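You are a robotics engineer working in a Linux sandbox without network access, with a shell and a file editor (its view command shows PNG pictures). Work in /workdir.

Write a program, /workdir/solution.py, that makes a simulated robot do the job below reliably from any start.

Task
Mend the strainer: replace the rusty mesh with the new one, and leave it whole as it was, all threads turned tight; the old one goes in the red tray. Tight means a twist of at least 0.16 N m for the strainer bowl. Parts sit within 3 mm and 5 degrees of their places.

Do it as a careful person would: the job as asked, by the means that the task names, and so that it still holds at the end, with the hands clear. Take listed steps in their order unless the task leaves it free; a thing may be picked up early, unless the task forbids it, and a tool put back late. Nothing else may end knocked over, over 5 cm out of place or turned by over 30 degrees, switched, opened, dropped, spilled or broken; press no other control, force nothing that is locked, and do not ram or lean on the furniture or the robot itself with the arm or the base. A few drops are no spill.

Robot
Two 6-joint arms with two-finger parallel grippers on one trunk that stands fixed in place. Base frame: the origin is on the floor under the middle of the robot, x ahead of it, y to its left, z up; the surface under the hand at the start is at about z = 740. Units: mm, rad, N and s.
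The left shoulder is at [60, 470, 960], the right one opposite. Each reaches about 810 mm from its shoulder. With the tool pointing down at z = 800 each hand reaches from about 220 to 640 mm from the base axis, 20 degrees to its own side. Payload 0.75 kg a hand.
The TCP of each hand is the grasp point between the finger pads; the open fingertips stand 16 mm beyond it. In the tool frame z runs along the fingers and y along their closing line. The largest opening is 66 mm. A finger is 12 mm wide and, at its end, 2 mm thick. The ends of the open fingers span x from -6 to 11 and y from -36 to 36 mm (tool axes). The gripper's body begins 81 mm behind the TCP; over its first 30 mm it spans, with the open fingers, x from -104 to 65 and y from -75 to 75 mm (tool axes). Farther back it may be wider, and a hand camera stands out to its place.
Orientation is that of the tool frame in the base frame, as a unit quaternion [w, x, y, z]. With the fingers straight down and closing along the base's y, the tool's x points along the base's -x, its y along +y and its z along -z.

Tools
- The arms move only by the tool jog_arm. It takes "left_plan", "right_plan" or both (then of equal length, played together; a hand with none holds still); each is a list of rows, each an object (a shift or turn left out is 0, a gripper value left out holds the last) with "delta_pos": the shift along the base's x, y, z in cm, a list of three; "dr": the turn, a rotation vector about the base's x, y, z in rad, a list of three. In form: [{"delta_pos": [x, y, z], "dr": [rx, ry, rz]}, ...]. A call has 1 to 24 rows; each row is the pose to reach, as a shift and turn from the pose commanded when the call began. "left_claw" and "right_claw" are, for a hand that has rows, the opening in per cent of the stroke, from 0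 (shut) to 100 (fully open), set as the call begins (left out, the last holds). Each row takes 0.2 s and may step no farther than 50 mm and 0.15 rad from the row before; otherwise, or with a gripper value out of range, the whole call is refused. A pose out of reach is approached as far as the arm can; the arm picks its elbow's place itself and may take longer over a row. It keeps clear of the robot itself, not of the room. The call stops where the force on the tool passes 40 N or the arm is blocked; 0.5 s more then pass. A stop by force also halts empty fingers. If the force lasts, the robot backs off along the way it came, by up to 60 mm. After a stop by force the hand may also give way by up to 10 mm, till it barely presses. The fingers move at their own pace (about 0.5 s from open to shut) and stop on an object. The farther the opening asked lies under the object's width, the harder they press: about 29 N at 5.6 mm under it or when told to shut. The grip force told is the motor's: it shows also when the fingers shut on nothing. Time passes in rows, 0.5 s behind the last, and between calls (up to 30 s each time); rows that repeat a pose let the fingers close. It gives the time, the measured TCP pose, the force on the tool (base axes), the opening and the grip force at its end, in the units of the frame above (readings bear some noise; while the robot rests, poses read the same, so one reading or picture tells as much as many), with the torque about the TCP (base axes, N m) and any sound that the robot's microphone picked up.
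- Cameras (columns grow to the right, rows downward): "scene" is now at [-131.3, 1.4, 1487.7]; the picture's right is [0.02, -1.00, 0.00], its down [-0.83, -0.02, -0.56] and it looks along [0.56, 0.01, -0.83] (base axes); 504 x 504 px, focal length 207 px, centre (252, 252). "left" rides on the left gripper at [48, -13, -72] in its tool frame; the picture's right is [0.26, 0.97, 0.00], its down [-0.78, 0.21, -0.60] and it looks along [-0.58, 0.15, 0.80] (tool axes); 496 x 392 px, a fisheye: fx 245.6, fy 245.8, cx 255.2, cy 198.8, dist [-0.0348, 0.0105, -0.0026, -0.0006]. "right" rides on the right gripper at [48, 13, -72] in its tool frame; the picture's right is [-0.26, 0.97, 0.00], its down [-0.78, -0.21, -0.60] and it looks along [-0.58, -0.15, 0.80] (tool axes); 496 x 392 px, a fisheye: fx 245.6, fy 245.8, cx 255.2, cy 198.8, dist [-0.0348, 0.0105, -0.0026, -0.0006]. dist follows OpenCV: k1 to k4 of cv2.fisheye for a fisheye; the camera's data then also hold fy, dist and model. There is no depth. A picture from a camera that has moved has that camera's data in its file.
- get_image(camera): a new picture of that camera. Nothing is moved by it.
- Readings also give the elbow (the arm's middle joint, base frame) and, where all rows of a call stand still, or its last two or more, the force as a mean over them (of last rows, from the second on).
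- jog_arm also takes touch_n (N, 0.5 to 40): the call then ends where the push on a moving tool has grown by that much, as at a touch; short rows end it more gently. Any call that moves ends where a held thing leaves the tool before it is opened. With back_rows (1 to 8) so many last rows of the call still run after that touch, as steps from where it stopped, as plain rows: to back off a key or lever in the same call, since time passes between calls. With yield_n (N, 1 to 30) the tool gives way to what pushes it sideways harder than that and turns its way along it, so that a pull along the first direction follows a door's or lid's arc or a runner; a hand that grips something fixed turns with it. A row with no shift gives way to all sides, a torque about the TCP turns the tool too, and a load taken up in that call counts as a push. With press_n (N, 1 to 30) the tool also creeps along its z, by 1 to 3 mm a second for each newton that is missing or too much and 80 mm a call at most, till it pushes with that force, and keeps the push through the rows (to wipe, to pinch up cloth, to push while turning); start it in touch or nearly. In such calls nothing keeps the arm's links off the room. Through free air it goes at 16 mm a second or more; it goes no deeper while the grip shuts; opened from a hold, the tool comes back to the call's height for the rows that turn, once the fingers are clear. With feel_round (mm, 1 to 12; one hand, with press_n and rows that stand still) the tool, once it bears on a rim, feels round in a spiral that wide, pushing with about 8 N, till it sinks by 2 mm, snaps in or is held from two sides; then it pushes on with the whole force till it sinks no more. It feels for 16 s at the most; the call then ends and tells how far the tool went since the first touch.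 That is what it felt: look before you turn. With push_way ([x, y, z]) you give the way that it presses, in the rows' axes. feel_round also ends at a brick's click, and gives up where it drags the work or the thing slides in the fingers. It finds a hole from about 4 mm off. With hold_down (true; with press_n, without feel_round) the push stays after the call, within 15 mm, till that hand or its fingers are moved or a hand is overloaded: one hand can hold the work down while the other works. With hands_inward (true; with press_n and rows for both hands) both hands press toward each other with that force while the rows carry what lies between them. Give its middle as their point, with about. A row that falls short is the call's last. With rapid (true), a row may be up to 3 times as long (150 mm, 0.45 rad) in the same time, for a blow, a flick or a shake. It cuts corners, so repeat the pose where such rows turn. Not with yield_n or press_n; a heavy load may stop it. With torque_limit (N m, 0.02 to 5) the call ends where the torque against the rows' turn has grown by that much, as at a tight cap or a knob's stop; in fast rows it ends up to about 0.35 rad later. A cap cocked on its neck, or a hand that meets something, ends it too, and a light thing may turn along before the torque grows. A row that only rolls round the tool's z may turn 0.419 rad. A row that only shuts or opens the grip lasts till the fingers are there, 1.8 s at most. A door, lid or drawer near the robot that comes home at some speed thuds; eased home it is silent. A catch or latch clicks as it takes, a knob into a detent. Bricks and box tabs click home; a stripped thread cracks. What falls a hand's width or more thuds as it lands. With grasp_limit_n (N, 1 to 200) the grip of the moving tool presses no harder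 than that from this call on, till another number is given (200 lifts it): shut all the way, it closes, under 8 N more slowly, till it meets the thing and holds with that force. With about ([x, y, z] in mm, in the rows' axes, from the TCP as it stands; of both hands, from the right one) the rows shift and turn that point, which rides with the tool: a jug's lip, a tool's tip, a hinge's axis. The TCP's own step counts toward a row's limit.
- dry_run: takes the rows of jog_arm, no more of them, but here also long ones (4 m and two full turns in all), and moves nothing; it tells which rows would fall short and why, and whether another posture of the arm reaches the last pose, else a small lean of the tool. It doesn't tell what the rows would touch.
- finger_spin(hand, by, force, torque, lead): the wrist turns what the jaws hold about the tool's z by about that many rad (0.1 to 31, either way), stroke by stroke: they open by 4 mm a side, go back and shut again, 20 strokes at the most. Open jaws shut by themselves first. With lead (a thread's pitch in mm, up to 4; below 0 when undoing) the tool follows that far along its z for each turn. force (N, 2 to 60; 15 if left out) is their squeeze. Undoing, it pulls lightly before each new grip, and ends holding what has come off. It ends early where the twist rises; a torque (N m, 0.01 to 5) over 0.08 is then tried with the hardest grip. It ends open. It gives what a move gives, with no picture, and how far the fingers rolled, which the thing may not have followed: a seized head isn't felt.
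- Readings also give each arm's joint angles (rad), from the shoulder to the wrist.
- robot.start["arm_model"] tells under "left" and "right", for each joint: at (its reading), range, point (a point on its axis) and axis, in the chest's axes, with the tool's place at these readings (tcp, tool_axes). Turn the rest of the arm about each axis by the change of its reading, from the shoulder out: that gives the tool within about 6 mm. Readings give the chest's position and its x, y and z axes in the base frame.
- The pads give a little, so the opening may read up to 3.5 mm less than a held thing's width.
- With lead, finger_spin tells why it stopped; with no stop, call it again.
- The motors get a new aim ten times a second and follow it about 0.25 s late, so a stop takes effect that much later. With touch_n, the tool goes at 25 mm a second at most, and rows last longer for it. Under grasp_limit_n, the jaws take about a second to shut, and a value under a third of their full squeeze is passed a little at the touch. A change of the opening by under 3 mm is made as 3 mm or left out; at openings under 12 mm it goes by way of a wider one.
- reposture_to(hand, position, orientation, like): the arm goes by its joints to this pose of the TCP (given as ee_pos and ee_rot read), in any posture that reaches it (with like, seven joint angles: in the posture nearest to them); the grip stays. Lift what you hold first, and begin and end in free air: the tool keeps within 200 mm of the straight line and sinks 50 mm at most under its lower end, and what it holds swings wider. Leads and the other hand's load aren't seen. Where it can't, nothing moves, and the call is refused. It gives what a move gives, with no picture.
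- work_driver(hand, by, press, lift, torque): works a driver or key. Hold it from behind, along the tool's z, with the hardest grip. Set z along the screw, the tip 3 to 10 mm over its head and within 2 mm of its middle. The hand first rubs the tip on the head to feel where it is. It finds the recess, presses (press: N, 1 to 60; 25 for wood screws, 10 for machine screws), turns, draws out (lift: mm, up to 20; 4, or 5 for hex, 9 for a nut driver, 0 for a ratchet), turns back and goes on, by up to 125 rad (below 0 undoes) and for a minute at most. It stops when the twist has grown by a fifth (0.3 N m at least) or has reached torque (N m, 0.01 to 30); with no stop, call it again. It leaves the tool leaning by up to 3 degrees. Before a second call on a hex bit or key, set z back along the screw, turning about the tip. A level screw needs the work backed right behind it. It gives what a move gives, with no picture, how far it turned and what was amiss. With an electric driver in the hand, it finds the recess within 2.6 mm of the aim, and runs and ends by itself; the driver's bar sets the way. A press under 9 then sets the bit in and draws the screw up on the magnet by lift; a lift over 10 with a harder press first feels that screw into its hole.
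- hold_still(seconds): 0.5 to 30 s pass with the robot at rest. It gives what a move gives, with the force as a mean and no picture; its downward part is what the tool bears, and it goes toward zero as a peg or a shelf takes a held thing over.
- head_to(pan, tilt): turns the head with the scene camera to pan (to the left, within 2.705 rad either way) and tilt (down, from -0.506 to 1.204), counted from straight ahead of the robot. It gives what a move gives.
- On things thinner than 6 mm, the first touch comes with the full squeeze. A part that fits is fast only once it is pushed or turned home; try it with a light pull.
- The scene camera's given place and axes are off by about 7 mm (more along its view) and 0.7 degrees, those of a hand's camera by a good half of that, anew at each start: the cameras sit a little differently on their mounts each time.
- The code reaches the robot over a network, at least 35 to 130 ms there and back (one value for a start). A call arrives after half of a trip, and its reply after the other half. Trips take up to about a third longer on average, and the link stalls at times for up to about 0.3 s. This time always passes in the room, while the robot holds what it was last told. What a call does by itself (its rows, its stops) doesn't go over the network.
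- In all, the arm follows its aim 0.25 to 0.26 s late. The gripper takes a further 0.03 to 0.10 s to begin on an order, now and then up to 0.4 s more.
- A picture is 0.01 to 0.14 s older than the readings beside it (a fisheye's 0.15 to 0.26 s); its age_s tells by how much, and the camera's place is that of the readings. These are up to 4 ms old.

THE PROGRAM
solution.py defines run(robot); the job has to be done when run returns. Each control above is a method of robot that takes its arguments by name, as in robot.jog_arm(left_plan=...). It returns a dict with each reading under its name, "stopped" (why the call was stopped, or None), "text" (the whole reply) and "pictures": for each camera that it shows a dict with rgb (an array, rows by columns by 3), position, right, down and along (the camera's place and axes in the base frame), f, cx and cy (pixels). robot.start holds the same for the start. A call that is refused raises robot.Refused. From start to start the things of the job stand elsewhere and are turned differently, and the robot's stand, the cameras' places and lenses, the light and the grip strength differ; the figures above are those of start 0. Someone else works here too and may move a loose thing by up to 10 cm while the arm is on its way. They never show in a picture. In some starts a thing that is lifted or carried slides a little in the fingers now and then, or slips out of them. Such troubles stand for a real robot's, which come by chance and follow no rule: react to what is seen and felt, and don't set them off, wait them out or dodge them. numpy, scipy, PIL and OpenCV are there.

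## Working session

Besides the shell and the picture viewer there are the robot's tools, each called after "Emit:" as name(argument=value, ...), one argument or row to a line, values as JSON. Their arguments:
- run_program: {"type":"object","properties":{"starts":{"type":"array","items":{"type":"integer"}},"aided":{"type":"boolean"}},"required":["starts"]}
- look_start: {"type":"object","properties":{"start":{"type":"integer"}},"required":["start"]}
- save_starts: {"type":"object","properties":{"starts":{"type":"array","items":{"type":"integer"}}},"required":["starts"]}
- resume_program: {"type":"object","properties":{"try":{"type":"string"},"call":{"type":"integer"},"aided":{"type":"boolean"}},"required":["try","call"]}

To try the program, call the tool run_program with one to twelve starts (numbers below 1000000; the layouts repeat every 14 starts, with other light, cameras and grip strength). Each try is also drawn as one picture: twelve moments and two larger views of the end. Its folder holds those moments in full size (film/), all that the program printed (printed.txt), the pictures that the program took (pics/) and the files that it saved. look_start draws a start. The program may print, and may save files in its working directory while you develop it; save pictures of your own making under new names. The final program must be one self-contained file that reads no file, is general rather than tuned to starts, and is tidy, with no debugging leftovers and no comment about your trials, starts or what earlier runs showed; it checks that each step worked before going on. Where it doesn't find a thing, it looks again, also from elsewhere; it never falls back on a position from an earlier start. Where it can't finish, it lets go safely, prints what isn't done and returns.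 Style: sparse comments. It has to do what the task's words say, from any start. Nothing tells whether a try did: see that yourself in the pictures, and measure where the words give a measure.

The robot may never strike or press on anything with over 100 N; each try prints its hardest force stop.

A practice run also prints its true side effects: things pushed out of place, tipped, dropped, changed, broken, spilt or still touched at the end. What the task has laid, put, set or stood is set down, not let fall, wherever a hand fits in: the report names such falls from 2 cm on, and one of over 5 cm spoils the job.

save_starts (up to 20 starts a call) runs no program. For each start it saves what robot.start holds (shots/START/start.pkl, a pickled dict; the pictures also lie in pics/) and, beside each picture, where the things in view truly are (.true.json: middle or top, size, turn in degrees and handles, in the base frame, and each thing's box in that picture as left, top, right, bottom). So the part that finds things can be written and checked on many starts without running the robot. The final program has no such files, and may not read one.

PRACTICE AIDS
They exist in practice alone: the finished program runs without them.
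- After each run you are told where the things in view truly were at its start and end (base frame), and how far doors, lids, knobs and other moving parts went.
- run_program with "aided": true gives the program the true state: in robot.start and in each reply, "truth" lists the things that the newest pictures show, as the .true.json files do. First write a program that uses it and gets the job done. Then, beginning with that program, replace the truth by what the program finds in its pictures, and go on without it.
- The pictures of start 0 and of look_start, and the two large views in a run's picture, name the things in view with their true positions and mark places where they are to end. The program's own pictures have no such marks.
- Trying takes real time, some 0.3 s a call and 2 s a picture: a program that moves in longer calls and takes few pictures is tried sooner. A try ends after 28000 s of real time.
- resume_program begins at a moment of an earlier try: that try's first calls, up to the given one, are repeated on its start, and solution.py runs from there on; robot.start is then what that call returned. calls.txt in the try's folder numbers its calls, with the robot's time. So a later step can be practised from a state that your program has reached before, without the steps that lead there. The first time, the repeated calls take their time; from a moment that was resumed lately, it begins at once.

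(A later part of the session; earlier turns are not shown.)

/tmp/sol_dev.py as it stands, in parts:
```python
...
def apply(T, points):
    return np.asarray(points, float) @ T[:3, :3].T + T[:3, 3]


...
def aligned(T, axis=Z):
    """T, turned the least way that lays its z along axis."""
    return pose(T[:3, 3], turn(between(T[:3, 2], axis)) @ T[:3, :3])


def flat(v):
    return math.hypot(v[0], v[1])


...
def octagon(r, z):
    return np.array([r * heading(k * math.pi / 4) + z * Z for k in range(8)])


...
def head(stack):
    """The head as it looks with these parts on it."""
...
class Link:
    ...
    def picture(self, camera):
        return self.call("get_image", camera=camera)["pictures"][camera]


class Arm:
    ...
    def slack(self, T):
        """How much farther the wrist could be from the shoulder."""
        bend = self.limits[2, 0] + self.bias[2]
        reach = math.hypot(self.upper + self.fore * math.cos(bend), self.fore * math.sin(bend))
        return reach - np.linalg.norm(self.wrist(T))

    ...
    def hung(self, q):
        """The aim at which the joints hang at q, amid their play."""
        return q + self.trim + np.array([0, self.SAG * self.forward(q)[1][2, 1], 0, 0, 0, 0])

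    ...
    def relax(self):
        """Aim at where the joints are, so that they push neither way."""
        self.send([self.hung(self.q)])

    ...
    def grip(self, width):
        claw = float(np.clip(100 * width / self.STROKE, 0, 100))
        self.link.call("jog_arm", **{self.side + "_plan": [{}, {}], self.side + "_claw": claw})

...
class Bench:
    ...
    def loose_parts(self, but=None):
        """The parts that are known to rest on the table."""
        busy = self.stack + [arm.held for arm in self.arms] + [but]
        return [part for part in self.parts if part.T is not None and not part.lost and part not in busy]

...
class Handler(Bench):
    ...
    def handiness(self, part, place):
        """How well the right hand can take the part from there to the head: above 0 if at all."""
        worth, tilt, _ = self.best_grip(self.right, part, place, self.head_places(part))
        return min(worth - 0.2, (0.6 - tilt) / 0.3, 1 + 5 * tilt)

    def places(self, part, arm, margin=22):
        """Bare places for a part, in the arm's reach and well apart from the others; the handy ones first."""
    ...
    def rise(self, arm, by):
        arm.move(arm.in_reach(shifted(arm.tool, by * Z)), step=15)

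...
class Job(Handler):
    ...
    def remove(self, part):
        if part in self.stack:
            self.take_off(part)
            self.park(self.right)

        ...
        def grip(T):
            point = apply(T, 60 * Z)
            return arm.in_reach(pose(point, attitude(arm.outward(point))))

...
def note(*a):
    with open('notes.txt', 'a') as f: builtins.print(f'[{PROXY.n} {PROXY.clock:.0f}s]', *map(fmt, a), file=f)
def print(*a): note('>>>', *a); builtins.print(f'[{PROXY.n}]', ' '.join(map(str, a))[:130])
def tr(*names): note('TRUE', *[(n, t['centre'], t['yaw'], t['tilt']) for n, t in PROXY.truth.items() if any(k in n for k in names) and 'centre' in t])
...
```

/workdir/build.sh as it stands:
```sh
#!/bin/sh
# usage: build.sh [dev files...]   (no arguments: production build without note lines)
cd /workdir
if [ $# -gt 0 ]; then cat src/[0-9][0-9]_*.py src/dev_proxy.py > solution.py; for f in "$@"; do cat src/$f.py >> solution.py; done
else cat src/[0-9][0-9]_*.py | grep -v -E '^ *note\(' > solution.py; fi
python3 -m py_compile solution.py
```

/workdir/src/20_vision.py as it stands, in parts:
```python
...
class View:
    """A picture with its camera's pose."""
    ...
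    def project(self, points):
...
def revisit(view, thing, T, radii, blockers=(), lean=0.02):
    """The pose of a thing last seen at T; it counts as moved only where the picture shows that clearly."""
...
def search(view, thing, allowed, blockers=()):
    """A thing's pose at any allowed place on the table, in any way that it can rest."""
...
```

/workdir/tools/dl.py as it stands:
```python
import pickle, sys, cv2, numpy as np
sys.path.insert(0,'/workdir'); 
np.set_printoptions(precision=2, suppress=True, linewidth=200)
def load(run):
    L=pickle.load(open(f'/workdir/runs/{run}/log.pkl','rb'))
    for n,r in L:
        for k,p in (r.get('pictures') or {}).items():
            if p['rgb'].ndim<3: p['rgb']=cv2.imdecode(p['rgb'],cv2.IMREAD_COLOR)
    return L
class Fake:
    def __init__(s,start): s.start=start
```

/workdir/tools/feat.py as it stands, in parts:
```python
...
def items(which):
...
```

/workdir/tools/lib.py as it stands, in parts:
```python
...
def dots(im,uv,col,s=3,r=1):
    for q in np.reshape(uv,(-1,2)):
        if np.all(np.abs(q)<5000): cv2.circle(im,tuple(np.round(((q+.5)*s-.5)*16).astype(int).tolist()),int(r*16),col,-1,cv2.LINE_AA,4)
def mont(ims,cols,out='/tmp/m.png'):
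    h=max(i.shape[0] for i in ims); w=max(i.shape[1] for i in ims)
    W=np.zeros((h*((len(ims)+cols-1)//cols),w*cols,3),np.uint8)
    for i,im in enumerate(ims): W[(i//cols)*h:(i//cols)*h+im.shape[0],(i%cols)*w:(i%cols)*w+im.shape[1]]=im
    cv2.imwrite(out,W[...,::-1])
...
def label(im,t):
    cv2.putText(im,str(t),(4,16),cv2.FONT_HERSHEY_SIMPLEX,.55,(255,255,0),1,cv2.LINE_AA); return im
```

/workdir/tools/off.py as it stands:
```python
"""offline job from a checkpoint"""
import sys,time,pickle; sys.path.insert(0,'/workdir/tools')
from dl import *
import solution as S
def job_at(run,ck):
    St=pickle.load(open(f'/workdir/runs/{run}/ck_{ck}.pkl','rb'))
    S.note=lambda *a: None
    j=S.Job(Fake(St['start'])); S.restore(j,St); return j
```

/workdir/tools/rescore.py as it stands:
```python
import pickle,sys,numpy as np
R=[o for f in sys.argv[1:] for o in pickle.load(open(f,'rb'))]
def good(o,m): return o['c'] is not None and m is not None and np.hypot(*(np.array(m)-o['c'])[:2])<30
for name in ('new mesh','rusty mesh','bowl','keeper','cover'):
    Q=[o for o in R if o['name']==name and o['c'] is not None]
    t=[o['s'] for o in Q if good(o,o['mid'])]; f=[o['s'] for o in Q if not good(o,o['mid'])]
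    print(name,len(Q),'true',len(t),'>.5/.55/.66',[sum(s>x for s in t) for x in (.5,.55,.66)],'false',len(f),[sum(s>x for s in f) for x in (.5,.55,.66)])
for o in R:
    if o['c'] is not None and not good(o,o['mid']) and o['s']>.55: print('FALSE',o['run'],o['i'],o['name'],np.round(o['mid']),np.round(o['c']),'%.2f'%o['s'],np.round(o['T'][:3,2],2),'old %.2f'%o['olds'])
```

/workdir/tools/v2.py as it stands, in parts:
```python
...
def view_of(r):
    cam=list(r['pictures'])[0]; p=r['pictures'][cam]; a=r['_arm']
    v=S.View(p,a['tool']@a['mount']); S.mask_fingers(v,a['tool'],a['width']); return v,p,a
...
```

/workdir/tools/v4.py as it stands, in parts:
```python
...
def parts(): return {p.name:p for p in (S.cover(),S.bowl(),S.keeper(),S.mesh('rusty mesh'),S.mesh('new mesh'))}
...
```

View /tmp/m.png

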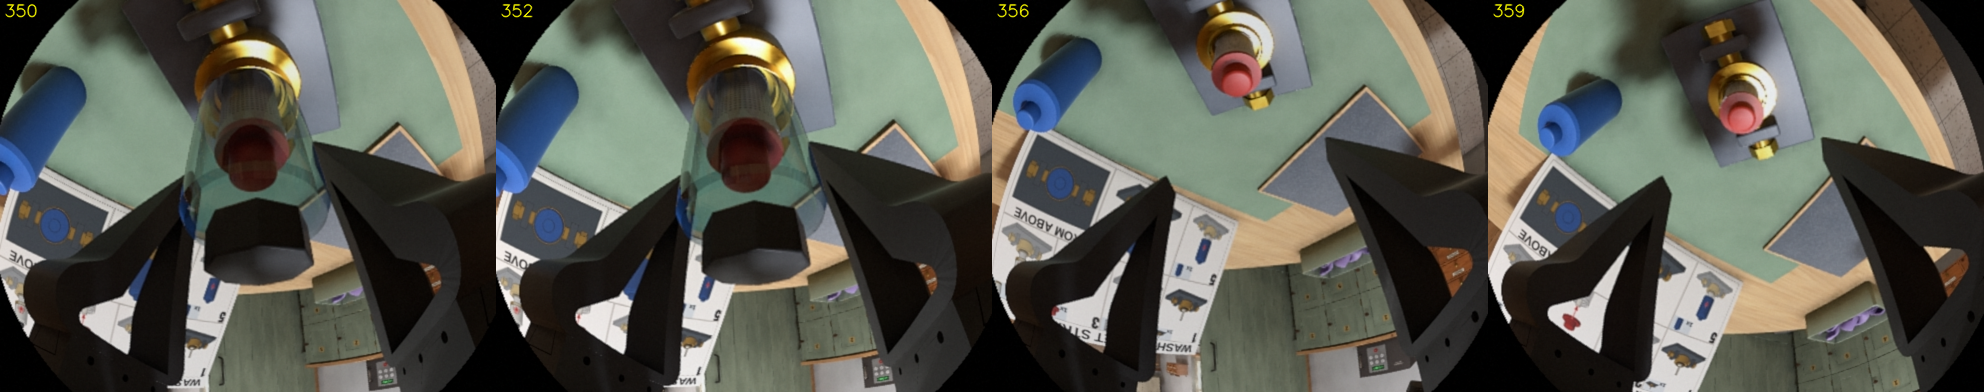

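```bash
cd /workdir && cat > src/x6.py <<'E'
RESUME = ('041_start325', 352)
def body(job):
    job.link.readings.update({k: v for k, v in PROXY._r.start.items() if k != 'pictures'})
    a = job.right
    def snap(t): job.link.picture('right'); job.link.picture('scene'); note(t, a.width); tr('bowl', 'head')
    snap('held'); a.relax(); snap('relaxed'); a.grip(a.span + 20); snap('opened')
    for k in range(4): job.rise(a, 17); snap('risen')
E
./build.sh none x6; sed -n 345,360p runs/041_start325/calls.txt | cut -c1-200; ls runs/041_start325/film
```

```text
345 505.3 s jog_arm
346 505.4 s get_image
347 507.6 s jog_arm
348 507.6 s get_image
349 509.6 s jog_arm
350 509.7 s get_image
351 511.5 s jog_arm
352 511.5 s get_image
353 513.1 s jog_arm
354 514.3 s jog_arm
355 516.9 s jog_arm
356 516.9 s get_image
357 518.4 s jog_arm
358 520.6 s jog_arm
359 520.6 s get_image
360 522.8 s jog_arm
00_0s.png
01_22s.png
02_58s.png
03_89s.png
04_117s.png
05_172s.png
06_215s.png
07_300s.png
08_375s.png
09_466s.png
10_648s.png
11_693s.png
```

Emit:
resume_program(
  try="041_start325",
  call=352,
  aided=true,
)

```text
start 325: the program ran to its end; ended at 522 s after 20 calls; force stops 0; side effects: none; picture: runs/042_start325/film.png
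truly, at the start (base frame, mm): strainer head middle [392.0, -10.0, 799.0], turned -121.0 degrees; new mesh middle [288.0, 211.0, 754.0], turned -82.0 degrees; strainer cover middle [392.0, -10.0, 856.0], turned -121.0 degrees; scrap top [351.0, -342.0, 744.0], turned -57.0 degrees; red tray middle [351.0, -342.0, 755.0], turned -57.0 degrees; strainer board middle [438.0, 260.0, 744.0], turned -82.0 degrees; leaflet middle [745.0, 1.0, 873.0], turned -96.0 degrees
truly, at the end (base frame, mm): strainer head middle [390.0, -12.0, 799.0], turned -121.0 degrees; new mesh middle [390.0, -12.0, 824.0], turned -159.0 degrees; mesh keeper middle [390.0, -12.0, 859.0], turned -120.0 degrees; strainer bowl middle [390.0, -12.0, 851.0], turned 85.0 degrees; strainer cover middle [504.0, -146.0, 798.0], turned -138.0 degrees; rusty mesh middle [353.0, -342.0, 770.0], turned -150.0 degrees; scrap top [351.0, -342.0, 744.0], turned -57.0 degrees; strainer board middle [438.0, 260.0, 744.0], turned -82.0 degrees; leaflet middle [745.0, 1.0, 873.0], turned -96.0 degrees; purple towel middle [611.0, 519.0, 768.0], its own corners [[577.0, 558.0, 775.0], [549.0, 487.0, 803.0], [700.0, 463.0, 786.0], [702.0, 583.0, 757.0]], 19% lying open; red tray middle [351.0, -342.0, 755.0], turned -57.0 degrees; green linen box middle [610.0, 520.0, 775.0], turned -90.0 degrees
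```

```bash
cd /workdir && cat runs/042_start325/notes.txt | cut -c1-220; python3 - <<'E'
import sys; sys.path.insert(0,'/workdir/tools')
from dl import *
L=load('042_start325')
for i in range(0,10):
    n,r=L[i]; print(i,n,r.get('clock'),r.get('right_ee_pos'),r.get('right_grip_width'),r.get('right_ft_force'),r.get('heard'),r.get('stopped'))
L=load('041_start325')
print(L[354][1]['text']); print(L[355][1]['text'])
E
for r in runs/041_* runs/035_*; do awk '/===== screwing/{f=1} f&&/rel bowl/{l=$0; if(/ [5-7][0-9]\.[0-9 ]\]/) s=s" "$NF} f&&/ screw /{print FILENAME, l, s; exit}' $r/notes.txt; done | cut -c6-200
```

```text
[354 512s] held 48.5
[354 512s] TRUE (strainer head (390.0 -12 799.0) -121.0 0) (strainer bowl (392.0 -9 854.0) 85 1)
[357 512s] relaxed 48.5
[357 512s] TRUE (strainer head (390.0 -12 799.0) -121.0 0) (strainer bowl (392.0 -9 854.0) 85 1)
[360 514s] opened 65.5
[360 514s] TRUE (strainer head (390.0 -12 799.0) -121.0 0) (strainer bowl (390.0 -12 851.0) 85 0)
[363 516s] risen 65.5
[363 516s] TRUE (strainer head (390.0 -12 799.0) -121.0 0) (strainer bowl (390.0 -12 851.0) 85 0)
[366 518s] risen 65.5
[366 518s] TRUE (strainer head (390.0 -12 799.0) -121.0 0) (strainer bowl (390.0 -12 851.0) 85 0)
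[369 520s] risen 65.5
[369 520s] TRUE (strainer head (390.0 -12 799.0) -121.0 0) (strainer bowl (390.0 -12 851.0) 85 0)
[372 522s] risen 65.5
[372 522s] TRUE (strainer head (390.0 -12 799.0) -121.0 0) (strainer bowl (390.0 -12 851.0) 85 0)
0 start 511.5 [391.7, -10.4, 874.9] 48.5 [0.6, 1.2, 6.8] None None
1 get_image None None None None None None
2 get_image None None None None None None
3 jog_arm 512.5 [392.1, -10.0, 875.2] 48.5 [3.2, 4.0, -1.8] None None
4 get_image None None None None None None
5 get_image None None None None None None
6 jog_arm 513.8 [391.5, -9.4, 875.2] 65.5 [1.5, 2.7, -2.0] None None
7 get_image None None None None None None
8 get_image None None None None None None
9 jog_arm 515.9 [391.8, -9.9, 892.7] 65.5 [2.5, 2.5, -6.8] None None
clock: 514.3
left_ee_pos: [348.0, 368.4, 1005.4]
left_ee_rot: [-0.01, 0.156, 0.987, 0.029]
left_ft_force: [-5.7, 1.8, -3.1]
left_mean force: [-5.87, 2.09, -2.87]
left_moment: [-0.07, -0.26, 0.01]
left_grip_width: 49.0
left_finger_force: 0.0
left_joint angles: [0.374, -0.138, 0.0, 1.913, -0.054, 1.4, 0.07]
left_elbow: [76.1, 464.0, 1265.0]
right_ee_pos: [392.1, -10.2, 875.2]
right_ee_rot: [0.138, -0.439, 0.885, 0.072]
right_ft_force: [-3.9, -4.4, -4.4]
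right_mean force: [-3.32, -4.64, -3.98]
right_moment: [0.27, -0.1, 0.02]
right_grip_width: 65.5
right_finger_force: 0.1
right_joint angles: [0.946, 0.627, 0.0, 1.293, -0.003, 0.909, 0.026]
right_elbow: [191.1, -287.8, 1167.9]
right joints allow a turn about the tool's z of: [2.967, -2.967]
chest position: [-0.0, -0.1, 960.1]
chest axes: [[1.0, 0.0, 0.0], [0.0, 1.0, 0.0], [0.0, 0.0, 1.0]]
head pan, tilt: [0.0, 1.002]
clock: 516.9
left_ee_pos: [348.0, 368.4, 1005.4]
left_ee_rot: [-0.01, 0.156, 0.987, 0.029]
left_ft_force: [-5.8, 2.6, -2.8]
left_mean force: [-5.5, 2.06, -2.75]
left_moment: [-0.05, -0.29, 0.02]
left_grip_width: 49.0
left_finger_force: 0.0
left_joint angles: [0.374, -0.138, 0.0, 1.913, -0.054, 1.4, 0.07]
left_elbow: [76.1, 464.0, 1265.0]
right_ee_pos: [392.6, -10.2, 943.0]
right_ee_rot: [0.141, -0.439, 0.884, 0.074]
right_ft_force: [3.4, 4.7, -5.7]
right_mean force: [1.66, 2.2, -5.33]
right_moment: [0.14, -0.09, -0.03]
right_grip_width: 65.5
right_finger_force: 0.1
right_joint angles: [0.944, 0.557, 0.0, 1.183, 0.0, 1.082, 0.023]
right_elbow: [181.8, -300.9, 1183.1]
right joints allow a turn about the tool's z of: [2.967, -2.967]
chest position: [-0.0, -0.1, 960.1]
chest axes: [[1.0, 0.0, 0.0], [0.0, 1.0, 0.0], [0.0, 0.0, 1.0]]
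head pan, tilt: [0.0, 1.002]
041_start311/notes.txt [367 611s] rel bowl [ 1.6  1.  68.5]  75.7] 72.9] 68.5]
041_start313/notes.txt [254 411s] rel bowl [ 0.2  1.1 65.1]  71.7] 65.1]
041_start314/notes.txt [283 428s] rel bowl [-0.3 -0.3 62.1]  71.8] 69.1] 67.3] 74.7] 62.1]
041_start315/notes.txt [297 437s] rel bowl [-1.4  0.6 65.8]  71.4] 71.3] 65.8]
041_start316/notes.txt [264 414s] rel bowl [ 0.3  1.  65. ]  73.6] ]
041_start317/notes.txt [338 508s] rel bowl [ 0.9 -0.2 67.2]  69.2] 67.2] 70.1] 67.2]
041_start318/notes.txt [299 434s] rel bowl [-0.8  0.6 64. ]  71.2] ]
041_start319/notes.txt [316 476s] rel bowl [ 1.8 -0.3 66.2]  73.6] ] 73.6] 66.2]
041_start320/notes.txt [262 379s] rel bowl [-0.3  0.6 63.4]  70.1] 68.8] 71.2] 63.4]
041_start339/notes.txt [330 488s] rel bowl [-1.9  0.9 67.3]  72.2] 67.3]
035_start196/notes.txt [272 448s] rel bowl [-0.8  0.3 64.5] [0.7 0. ]  0.6] ]
035_start197/notes.txt [289 449s] rel bowl [-1.4  0.6 66. ] [-0.1 -0.3]  -0.7] -0.3]
035_start198/notes.txt [291 452s] rel bowl [ 2.2 -0.5 68.4] [ 1.7 -0.1]  -0.3] ] ] -0.1] -0.1]
035_start199/notes.txt [320 453s] rel bowl [-1.6  0.6 66.2] [ 0.5 -0.2]  0.3] 0.1] -0.2]
035_start201/notes.txt [356 626s] rel bowl [-0.8 -0.  64.5] [-0.1  0.2]  ] 0.2]
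035_start202/notes.txt [306 479s] rel bowl [-0.8  0.1 63.9] [-0.2  0.7]  0.5] ] 0.7]
035_start203/notes.txt [306 473s] rel bowl [-1.5  0.4 65.5] [ 0.3 -0.2]  -0.4] -0.2]
035_start204/notes.txt [298 485s] rel bowl [-0.9  0.3 64.5] [-0.1  0.3]  0.2] -0.] 0.3]
035_start205/notes.txt [286 445s] rel bowl [ 0.9 -0.1 65.6] [-0.1 -0.4]  0.4] 0.3] 0.6] -0.5] -0.4]
035_start207/notes.txt [291 429s] rel bowl [ 1.8  1.2 66.6] [-0.   0.3]  0.7] 0.2] 0.] 0.3]
035_start209/notes.txt [257 379s] rel bowl [-0.9  0.3 65.7] [ 0.6 -0.1]  -0.1] -0.1]
```

```bash
cd /workdir && cat > src/x6.py <<'E'
RESUME = ('041_start325', 354)
def body(job):
    job.link.readings.update({k: v for k, v in PROXY._r.start.items() if k != 'pictures'})
    a = job.right
    def snap(t): job.link.picture('right'); job.link.picture('scene'); note(t, a.width); tr('bowl', 'head')
    snap('opened')
    for k in range(4): job.rise(a, 17); snap('risen')
E
./build.sh none x6; python3 - <<'E'
import glob,re,collections
D=collections.defaultdict(list)
for f in sorted(glob.glob('/workdir/runs/041_*/notes.txt')+glob.glob('/workdir/runs/035_*/notes.txt')):
    st=None; cur=collections.defaultdict(list)
    for l in open(f):
        if '=====' in l: st=l.split()[-1]
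        m=re.search(r'\] work (\S+) (\S+) (\S+)',l)
        if m: cur[st].append('%s/%s:%s'%(m[1][:3],m[2],m[3]))
    for k,v in cur.items(): D[k].append(' '.join(v))
for k,v in D.items(): print(k,' | '.join(v))
E
python3 tools/rescore.py /tmp/re_0.pkl /tmp/re_1.pkl | sed 's/np.int64//g'
```

```text
mesh 62./0:63.4 55/0:58.9 | 62./0:62.5 55/0:59.6 | 62./0:63 55/0:59.6 | 62./0:62.4 55/0:59.5 | 62./0:63.5 55/0:58.9 | 62./0:61.6 55/0:58.7 | 62./0:62.4 55/0:58 | 62./0:64.5 55/0:59.2 | 62./0:64.6 55/0:59.6 | 62./0:63.6 55/0:59 | 62./0:60.3 55/0:58.8 | 62./0:63.9 55/0:59.4 | 62./0:64 55/0:59.6 | 62./0:67.5 62./2:64.4 55/0:59.2 | 62./0:62.2 55/0:59.6 | 62./0:63.7 55/0:58.2 | 62./0:64.4 55/0:58.9 | 62./0:63.4 55/0:59.4 | 62./0:64 55/0:59.4 | 62./0:63.1 55/0:59.1 | 62./0:63.6 55/0:58.5 | 62./0:62.6 55/0:57 | 62./0:63 55/0:59.9 | 62./0:60.7 55/0:59.6
keeper 113/0:116.2 113/2:114.6 108/0:111.9 | 113/0:118.6 113/2:114.9 108/0:112.8 | 113/0:117.5 113/2:114.6 108/0:112.5 | 113/0:117.7 113/2:115.2 108/0:112.4 | 113/0:113.3 108/0:111.1 | 113/0:112.7 108/0:112.3 | 113/0:119.0 113/2:115.5 108/0:111.7 | 113/0:116.4 113/2:114.1 108/0:111.6 | 113/0:118.4 113/2:117.8 113/3.5:116.1 113/5:115.5 108/0:112.5 | 113/0:117.1 113/2:112.4 108/0:111.5 | 113/0:118.2 113/2:114.1 108/0:111.9 | 113/0:114.9 108/0:112.0 | 113/0:119.5 113/2:117.3 113/3.5:114.3 108/0:113.5 | 113/0:113.0 108/0:111.4 | 113/0:117.9 113/2:115.6 108/0:112.4 | 113/0:120.2 113/2:120.3 113/3.5:113.4 108/0:112.6 | 113/0:116.8 113/2:112.4 108/0:112.3 | 113/0:116.8 113/2:112.5 108/0:111.2 | 113/0:114.8 108/0:112.3 | 113/0:118.5 113/2:116.7 113/3.5:115.5 108/0:111.9 | 113/0:118.1 113/2:114.5 108/0:113.1 | 113/0:118.9 113/2:116.8 113/3.5:115.4 108/0:114.7 | 113/0:118.4 113/2:114.2 108/0:113.4
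bowl 61./0:64.2 | 61./0:65.5 | 61./0:68.2 | 61./0:66.3 | 61./0:65.1 | 61./0:65.5 | 61./0:65.2 | 61./0:64.9 | 61./0:65.2 | 61./0:67.3 | 61./0:65.6 | 61./0:68.9 | 61./0:65.5 | 61./0:63.3 | 61./0:66 | 61./0:64.9 | 61./0:67.3 | 61./0:65.4 | 61./0:67.5 | 61./0:63.3 | 61./0:68.8 | 61./0:67.3
cover 126/0:127.0 117/0:119.0 56/0:59 | 126/0:126.1 117/0:119.7 56/0:60 | 126/0:126.0 117/0:116.1 56/0:61.1 | 126/0:127.4 117/0:116.0 56/0:63.2 | 126/0:127.1 117/0:118.6 56/0:60.5 | 126/0:126.6 117/0:115.4 56/0:62.7 | 126/0:125.8 117/0:116.7 56/0:61.6 | 126/0:127.3 117/0:118.2 56/0:61.5 | 126/0:128.3 117/0:121.2 117/2:121.3 117/3.5:119.2 56/0:61.3 | 126/0:125.9 117/0:119.4 56/0:56.7 | 126/0:127.4 117/0:118.0 56/0:58.2 | 126/0:121.2 117/0:117.2 56/0:56.9 | 126/0:125.9 117/0:117.5 56/0:61.4 | 126/0:126.1 117/0:121.7 117/2:118.9 56/0:59.5 | 126/0:126.2 117/0:118.5 56/0:61 | 126/0:126.5 117/0:117.1 56/0:60.5 | 126/0:124.8 117/0:117.3 56/0:63.1 | 126/0:130.1 126/2:128.9 117/0:118.4 56/0:59 | 126/0:127.9 117/0:120.3 117/2:117.5 56/0:59.2 | 126/0:126.3 117/0:119.2 56/0:62.1 | 126/0:124.8 117/0:116.7 56/0:59.9
new mesh 109 true 83 >.5/.55/.66 [(83), (82), (74)] false 26 [(12), (5), (2)]
rusty mesh 8 true 8 >.5/.55/.66 [(8), (8), (8)] false 0 [0, 0, 0]
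bowl 93 true 26 >.5/.55/.66 [(20), (18), (15)] false 67 [(2), (0), (0)]
keeper 60 true 16 >.5/.55/.66 [(14), (14), (13)] false 44 [(1), (0), (0)]
cover 55 true 20 >.5/.55/.66 [(20), (19), (18)] false 35 [(0), (0), (0)]
FALSE 033_start142 245 new mesh [285. -33. 766.] [311.  35. 766.] 0.72 [0.   0.01 1.  ] old 0.72
FALSE 033_start142 249 new mesh [286. -32. 765.] [311.  35. 766.] 0.80 [-0.    0.01  1.  ] old 0.80
FALSE 039_start311 69 new mesh [384. -93. 772.] [292. 210. 754.] 0.56 [ 0.85 -0.52 -0.02] old 0.63
FALSE 039_start311 75 new mesh [332. -56. 768.] [292. 210. 754.] 0.66 [ 0.87 -0.43 -0.25] old 0.51
FALSE 039_start311 87 new mesh [ 391. -102.  778.] [292. 210. 754.] 0.59 [-0.87  0.48  0.13] old 0.59
```

Emit:
resume_program(
  try="041_start325",
  call=354,
  aided=true,
)

```text
start 325: the program ran to its end; ended at 522 s after 14 calls; force stops 0; side effects: none; picture: runs/043_start325/film.png
truly, at the start (base frame, mm): strainer head middle [392.0, -10.0, 799.0], turned -121.0 degrees; new mesh middle [288.0, 211.0, 754.0], turned -82.0 degrees; strainer cover middle [392.0, -10.0, 856.0], turned -121.0 degrees; scrap top [351.0, -342.0, 744.0], turned -57.0 degrees; red tray middle [351.0, -342.0, 755.0], turned -57.0 degrees; strainer board middle [438.0, 260.0, 744.0], turned -82.0 degrees; leaflet middle [745.0, 1.0, 873.0], turned -96.0 degrees
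truly, at the end (base frame, mm): strainer head middle [390.0, -12.0, 799.0], turned -121.0 degrees; new mesh middle [391.0, -12.0, 824.0], turned -158.0 degrees; mesh keeper middle [390.0, -12.0, 859.0], turned -126.0 degrees; strainer bowl middle [298.0, -240.0, 765.0], turned -42.0 degrees; strainer cover middle [504.0, -146.0, 798.0], turned -138.0 degrees; rusty mesh middle [353.0, -342.0, 770.0], turned -150.0 degrees; scrap top [351.0, -342.0, 744.0], turned -57.0 degrees; strainer board middle [438.0, 260.0, 744.0], turned -82.0 degrees; leaflet middle [745.0, 1.0, 873.0], turned -96.0 degrees; purple towel middle [611.0, 519.0, 768.0], its own corners [[577.0, 558.0, 775.0], [549.0, 487.0, 803.0], [700.0, 463.0, 786.0], [702.0, 583.0, 757.0]], 19% lying open; red tray middle [351.0, -342.0, 755.0], turned -57.0 degrees; green linen box middle [610.0, 520.0, 775.0], turned -90.0 degrees
```

```bash
cd /workdir && cat runs/043_start325/notes.txt | cut -c1-220; python3 - <<'E'
import sys; sys.path.insert(0,'/workdir/tools')
from dl import *; from lib import mont,label
L=load('043_start325'); ims=[]
for i in range(0,6):
    n,r=L[i]; print(i,n,r.get('clock'),r.get('heard'),[(t['centre'],t['tilt']) for t in r.get('truth') or [] if 'bowl' in t['name']])
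    for k,p in (r.get('pictures') or {}).items():
        if k!='left' and i in (1,2): ims.append(label(p['rgb'].copy(),f'{i} {k}'))
mont(ims,2)
E
```

```text
[356 514s] opened 65.5
[356 514s] TRUE (strainer head (390.0 -12 799.0) -121.0 0) (strainer bowl (292.0 -232.0 766.0) -46 93)
[359 516s] risen 65.5
[359 516s] TRUE (strainer head (390.0 -12 799.0) -121.0 0) (strainer bowl (298.0 -240.0 765.0) -42 90)
[362 518s] risen 65.5
[362 518s] TRUE (strainer head (390.0 -12 799.0) -121.0 0) (strainer bowl (298.0 -240.0 765.0) -42 90)
[365 520s] risen 65.5
[365 520s] TRUE (strainer head (390.0 -12 799.0) -121.0 0) (strainer bowl (298.0 -240.0 765.0) -42 90)
[368 522s] risen 65.5
[368 522s] TRUE (strainer head (390.0 -12 799.0) -121.0 0) (strainer bowl (298.0 -240.0 765.0) -42 90)
0 start 514.3 None [([296.0, -222.0, 771.0], 102)]
1 get_image None None [([293.0, -229.0, 768.0], 96)]
2 get_image None None [([292.0, -232.0, 766.0], 93)]
3 jog_arm 516.4 None [([298.0, -240.0, 765.0], 90)]
4 get_image None None [([298.0, -240.0, 765.0], 90)]
5 get_image None None [([298.0, -240.0, 765.0], 90)]
```

View /tmp/m.png

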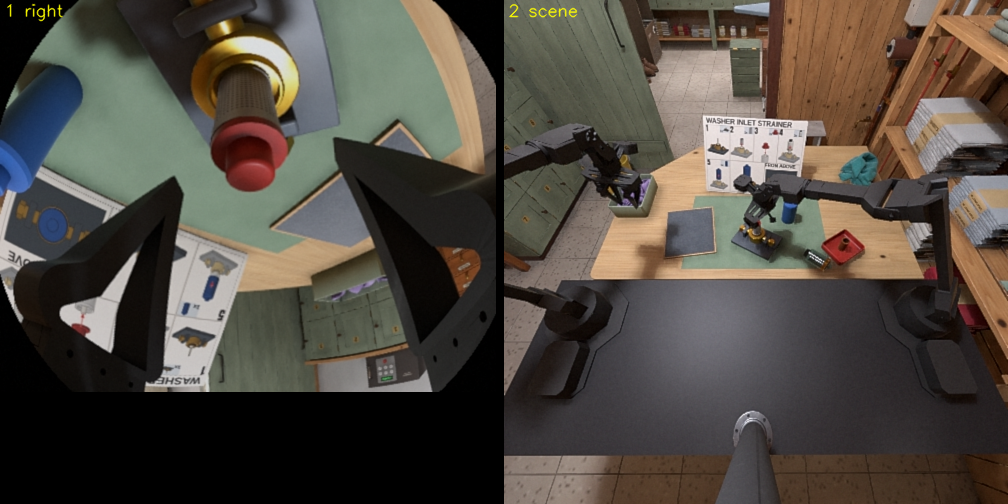

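```bash
cd /workdir; ./build.sh none; cat > tools/top.py <<'E'
"""score margin (without top part) - (with it), for present and absent parts"""
import sys; sys.path.insert(0,'/workdir/tools')
from off import *; from v4 import *
import glob,collections
cv2.setNumThreads(1); D=collections.defaultdict(list); order=['new mesh','keeper','bowl','cover']
for run in sorted(glob.glob('/workdir/runs/041_*'))[int(sys.argv[1])::2]:
    run=run.split('/')[-1]; L=load(run); P=parts(); seen=collections.Counter()
    for i,(n,r) in enumerate(L):
        a=r.get('_arm')
        if not a or a['held'] or i<25 or (run.endswith('325') and i>353): continue
        tip=S.apply(a['tool'],S.TIP); st=[P[x] for x in a['stack']]
        for x in st: x.level=r['_snap']['things'][x.name]['level']
        if S.flat(tip-a['H'][:3,3])>110 or tip[2]<740+S.head(st).height+5: continue
        seen[len(st),i>220]+=1
        if seen[len(st),i>220]>2: continue
        v,p,a=view_of(r); sc=lambda s: S.revisit(v,S.head(s),S.aligned(a['H']),(8,),lean=.015).score
        s0=sc(st)
        if st: D[order[len(st)-1],'present'].append(sc(st[:-1])-s0)
        if len(st)<4: x=P[order[len(st)]]; x.level=x.loose; D[order[len(st)],'absent'].append(s0-sc(st+[x]))
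pickle.dump(D,open(f'/tmp/top{sys.argv[1]}.pkl','wb'))
E
(OMP_NUM_THREADS=1 python3 tools/top.py 0 & OMP_NUM_THREADS=1 python3 tools/top.py 1; wait); python3 - <<'E'
import pickle,numpy as np
A,B=(pickle.load(open(f'/tmp/top{k}.pkl','rb')) for k in (0,1))
for k in sorted(A): v=np.array(A[k]+B[k]); print(k,len(v),np.round(np.percentile(v,[0,10,50,90,100]),3))
E
```

```text
('bowl', 'absent') 27 [0.154 0.176 0.208 0.281 0.318]
('bowl', 'present') 44 [-0.193 -0.131 -0.099 -0.072  0.001]
('cover', 'absent') 44 [-0.198  0.251  0.309  0.374  0.4  ]
('cover', 'present') 36 [-0.324 -0.287 -0.236 -0.187 -0.166]
('keeper', 'absent') 32 [0.055 0.066 0.089 0.11  0.116]
('keeper', 'present') 27 [-0.131 -0.12  -0.094 -0.068 -0.061]
('new mesh', 'present') 32 [-0.133 -0.108 -0.086 -0.057 -0.051]
```

```bash
cd /workdir && python3 - <<'E'
import sys; sys.path.insert(0,'/workdir/tools')
from off import *
run='041_start312'; L=load(run); j=job_at(run,246); a=j.right
np.set_printoptions(precision=1,suppress=True,linewidth=200)
last=None
for i in list(range(248,266))+list(range(275,290)):
    n,r=L[i]
    if n!='jog_arm': continue
    j.link.readings.update(r); q=a.q; s=L[i+1][1]['_snap']['arms']['right']; a.trim=s['trim']
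    print(i,len(r['_call'][1]['right_plan']),'tip',S.apply(a.tool,S.TIP),'dq',None if last is None else (q-last[0])*1e3,'daim',None if last is None else (s['aim']-last[1])*1e3,'lead',(s['aim']-a.hung(q))*1e3,'trim',s['trim'][:3]*1e3)
    last=q,s['aim']
print(a.q, a.slack(a.tool))
E
grep -h park runs/041_*/notes.txt runs/035_*/notes.txt | grep ' 740' | sed 's/.*park \[ *//' | awk '{x=$1;y=$2; d=sqrt((x-60)^2+(y+470)^2); printf "%d ", d} END{print ""}' | tr ' ' '\n' | sort -n | tr '\n' ' '
```

```text
248 20 tip [ 713.  -376.7  791.1] dq None daim None lead [-2.9 13.9  9.3 -0.1 -4.4 -0.8] trim [ 5.2 -1.2  7.6]
250 5 tip [ 714.9 -375.6  783.7] dq [ -1.   18.4  -9.3  10.3 -13.9 -11. ] daim [  0.5  22.3 -18.2   7.7 -10.4  -8.5] lead [-1.9 13.9 -4.3  0.1 -1.9  0. ] trim [ 5.7  2.6 12.3]
252 4 tip [ 709.7 -373.9  776.6] dq [  6.4   3.5  11.4 -12.1   4.7   9.3] daim [ 5.1  4.1 16.7 -9.1 10.   5.8] lead [-0.1 12.8  4.3 -0.1  3.1 -0.8] trim [2.6 4.2 9. ]
254 7 tip [ 711.2 -374.9  745.7] dq [ -5.1  62.3 -15.7  14.9 -49.6 -12.2] daim [ -9.7  52.5 -18.4  14.9 -67.7 -10. ] lead [-3.6  8.8 -4.3  1.2 -5.3 -0.1] trim [ 1.4 -1.6 15. ]
256 4 tip [ 709.3 -375.   741.9] dq [ -0.4  -1.9  17.7   3.7 -15.9  -2.9] daim [ -2.2 -22.8  14.3   4.3   2.5   0. ] lead [ -3.9 -11.7   4.3   2.2  -0.3   1.3] trim [-0.1 -2.   3. ]
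258 4 tip [ 710.7 -378.4  745. ] dq [ -3.    1.7 -16.3 -12.   19.5  10.8] daim [ -0.4  -1.  -26.2 -11.9  21.8   6.8] lead [ -1.8 -12.8  -6.2  -0.2   2.4  -0.5] trim [ 0.5 -3.5  3.6]
260 4 tip [ 709.7 -376.1  743.9] dq [ 0.8 -1.2  6.9 13.7 -6.5 -5.4] daim [  0.   -2.4  17.7  12.8 -10.9  -9. ] lead [ -2.2 -12.7   5.7   0.8  -2.4  -2.9] trim [ 0.1 -4.8  2.5]
262 3 tip [ 709.1 -377.3  741.9] dq [-0.3 -0.7  9.1 -6.5 -9.7 -2.7] daim [  0.   -4.9   8.3 -11.4 -10.9   1.2] lead [ -2.1 -13.9   5.9  -3.3  -3.2  -0.3] trim [ 0.3 -7.8  1.6]
264 1 tip [ 708.8 -377.   742.1] dq [-0.1 -0.4 -0.4  3.3  2.6 -2.1] daim [ 2.1 13.9 -5.9  3.3  3.2  0.3] lead [ 0.1  0.4  0.4 -3.3 -2.6  2.1] trim [ 0.3 -7.8  1.6]
265 2 tip [ 710.8 -377.8  745.1] dq [ 0.2 -3.  -2.2 -9.4 -2.6  3.8] daim [0. 0. 0. 0. 0. 0.] lead [-0.1  3.4  2.6  6.1 -0.  -1.7] trim [ 0.3 -7.8  1.6]
275 17 tip [ 752.4 -365.   784.8] dq [   9.2   -5.2  -39.7    0.8 -169.8   -0.6] daim [  10.9   10.5  -46.1  -14.9 -174.2   10.3] lead [ 1.5 10.7 -4.3 -5.1 -5.   4.2] trim [0.4 2.4 2.1]
277 6 tip [ 746.8 -366.7  772.5] dq [ -0.1   0.   40.   -8.9 -31.9  16.6] daim [  0.  -27.3  52.   -0.1 -30.2   3.9] lead [  1.6 -13.8   7.3  -0.1  -3.   -0.8] trim [ 0.5 -0.6  2.6]
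279 6 tip [ 747.9 -365.8  748.7] dq [ -0.1  54.5 -25.6   7.2 -30.8  -9.7] daim [ -5.3  82.7 -35.8  21.1 -38.8 -19.5] lead [-3.  12.9 -4.9  5.1 -5.3 -4.2] trim [-0.2  0.9  4.5]
281 4 tip [ 747.3 -364.5  748.4] dq [ -0.7   5.5 -16.2  20.1  22.8 -16.8] daim [ -0.7   3.  -10.8   9.7  25.   -7. ] lead [-2.7 10.8 -4.3  0.1  0.3  0.8] trim [-0.5  0.4  9.4]
283 4 tip [ 747.3 -364.7  748.4] dq [-0.6 -0.1  0.2  2.2 -0.  -4.3] daim [  0.3 -23.4  17.4 -11.8  -6.2   8.9] lead [ -2.1 -11.9   9.3  -5.1  -4.3   4.2] trim [-0.2 -0.2 12.9]
285 3 tip [ 744.8 -366.3  743.7] dq [  0.8   0.3  13.2 -18.8  -6.7  18.5] daim [-1.1 -2.9  9.  -3.1 -6.   5.8] lead [ -3.2 -13.3   6.   -0.1  -3.2  -0.8] trim [-1.  -2.1 12.1]
287 3 tip [ 744.9 -366.3  743.5] dq [-1.6 -0.4  2.9 12.6 -5.2 -2.4] daim [ -1.1  -3.2   2.4  19.1  -3.9 -13.4] lead [ -2.5 -13.7   6.1   4.5  -2.3  -4.2] trim [-1.1 -4.5 11.4]
289 1 tip [ 745.1 -366.4  742.9] dq [  0.9  -1.    7.4  -8.7 -12.3   4.8] daim [ 2.5 13.7 -6.1 -4.5  2.3  4.2] lead [-0.9  1.  -7.4  8.7 12.3 -4.8] trim [-1.1 -4.5 11.4]
[0.2 1.1 0.9 0.  0.5 0. ] 33.25980990701646
 367 381 382 386 386 386 398 402 408 410 411 414 424 426 426 426 426 426 443 474 481 488 488 488 498 498 498 502 506 506 506 506 507 510 514 514 521 523 525 530 532 533 535 541 542 544 544 544 546 546 550 554 556 557 558 558 558 559 559 559 565 567 567 567 567 567 569 569 569 570 574 575 577 577 577 577 577 577 579 580 586 588 592 594 594 596 596 596 598 610 610 630 646 656 
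```

```bash
cd /workdir && grep -n 'park\|=====' runs/041_start312/notes.txt | head -12; cat > /tmp/t2.py <<'E'
import sys; sys.path.insert(0,'/workdir/tools')
from off import *; from lib import mont,label,dots
run='041_start312'; L=load(run); j=job_at(run,160); j.stack.remove(j.keeper)
p=[r['pictures']['scene'] for n,r in L[1:] if n=='get_image' and 'scene' in r['pictures']][0]; v=S.View(p); z=4
im=cv2.resize(p['rgb'],None,fx=z,fy=z,interpolation=cv2.INTER_CUBIC)
for m,r in ((0,2),(22,4)):
    pl=j.places(j.keeper,j.right,m)
    for q in pl:
        h=j.handiness(j.keeper,q); dots(im,v.project(q),(0,255,0) if h>.2 else (255,0,0),z,r)
    print(m,[(int(q[0]),int(q[1]),round(j.handiness(j.keeper,q),2)) for q in pl[:12]])
for q in j.loose_parts(): dots(im,v.project(S.apply(q.T,S.octagon(q.radius,0))),(0,0,255),z,3)
mont([im[130*z:310*z,60*z:460*z]],1)
E
python3 /tmp/t2.py | sed 's/np.float64//g'
```

```text
1:[0 0s] ===== finding the strainer
4:[4 7s] ===== sighting it with the left hand
11:[13 26s] ===== sighting it with the right hand
18:[23 46s] ===== fetching the new mesh
39:[51 99s] park [ 410. -280.  740.] 0.7 0.75 False
47:[62 118s] ===== taking off the cover
74:[83 146s] park [ 550. -280.  740.] 0 0.75 False
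83:[94 163s] ===== taking off the bowl
129:[150 248s] park [330.  60. 740.] 0 0.75 False
137:[160 264s] ===== taking off the keeper
160:[177 282s] park [ 710. -380.  740.] 0 0.75 False
169:[188 301s] ===== putting the rusty mesh in the tray
0 [(330, -240, 0.8), (470, -360, 0.8), (270, -220, (0.77)), (430, -380, (0.8)), (410, -380, 0.8), (470, -380, 0.8), (450, -380, (0.77)), (310, -240, 0.8), (410, -400, 0.8), (490, -380, 0.8), (430, -400, 0.8), (450, -400, 0.8)]
22 [(270, -220, (0.77)), (410, -400, 0.8), (430, -400, 0.8), (450, -400, 0.8), (470, -400, 0.8), (490, -400, 0.8), (410, -420, 0.8), (430, -420, 0.8), (450, -420, (0.8)), (470, -420, 0.8), (490, -420, 0.8), (430, -440, 0.8)]
```

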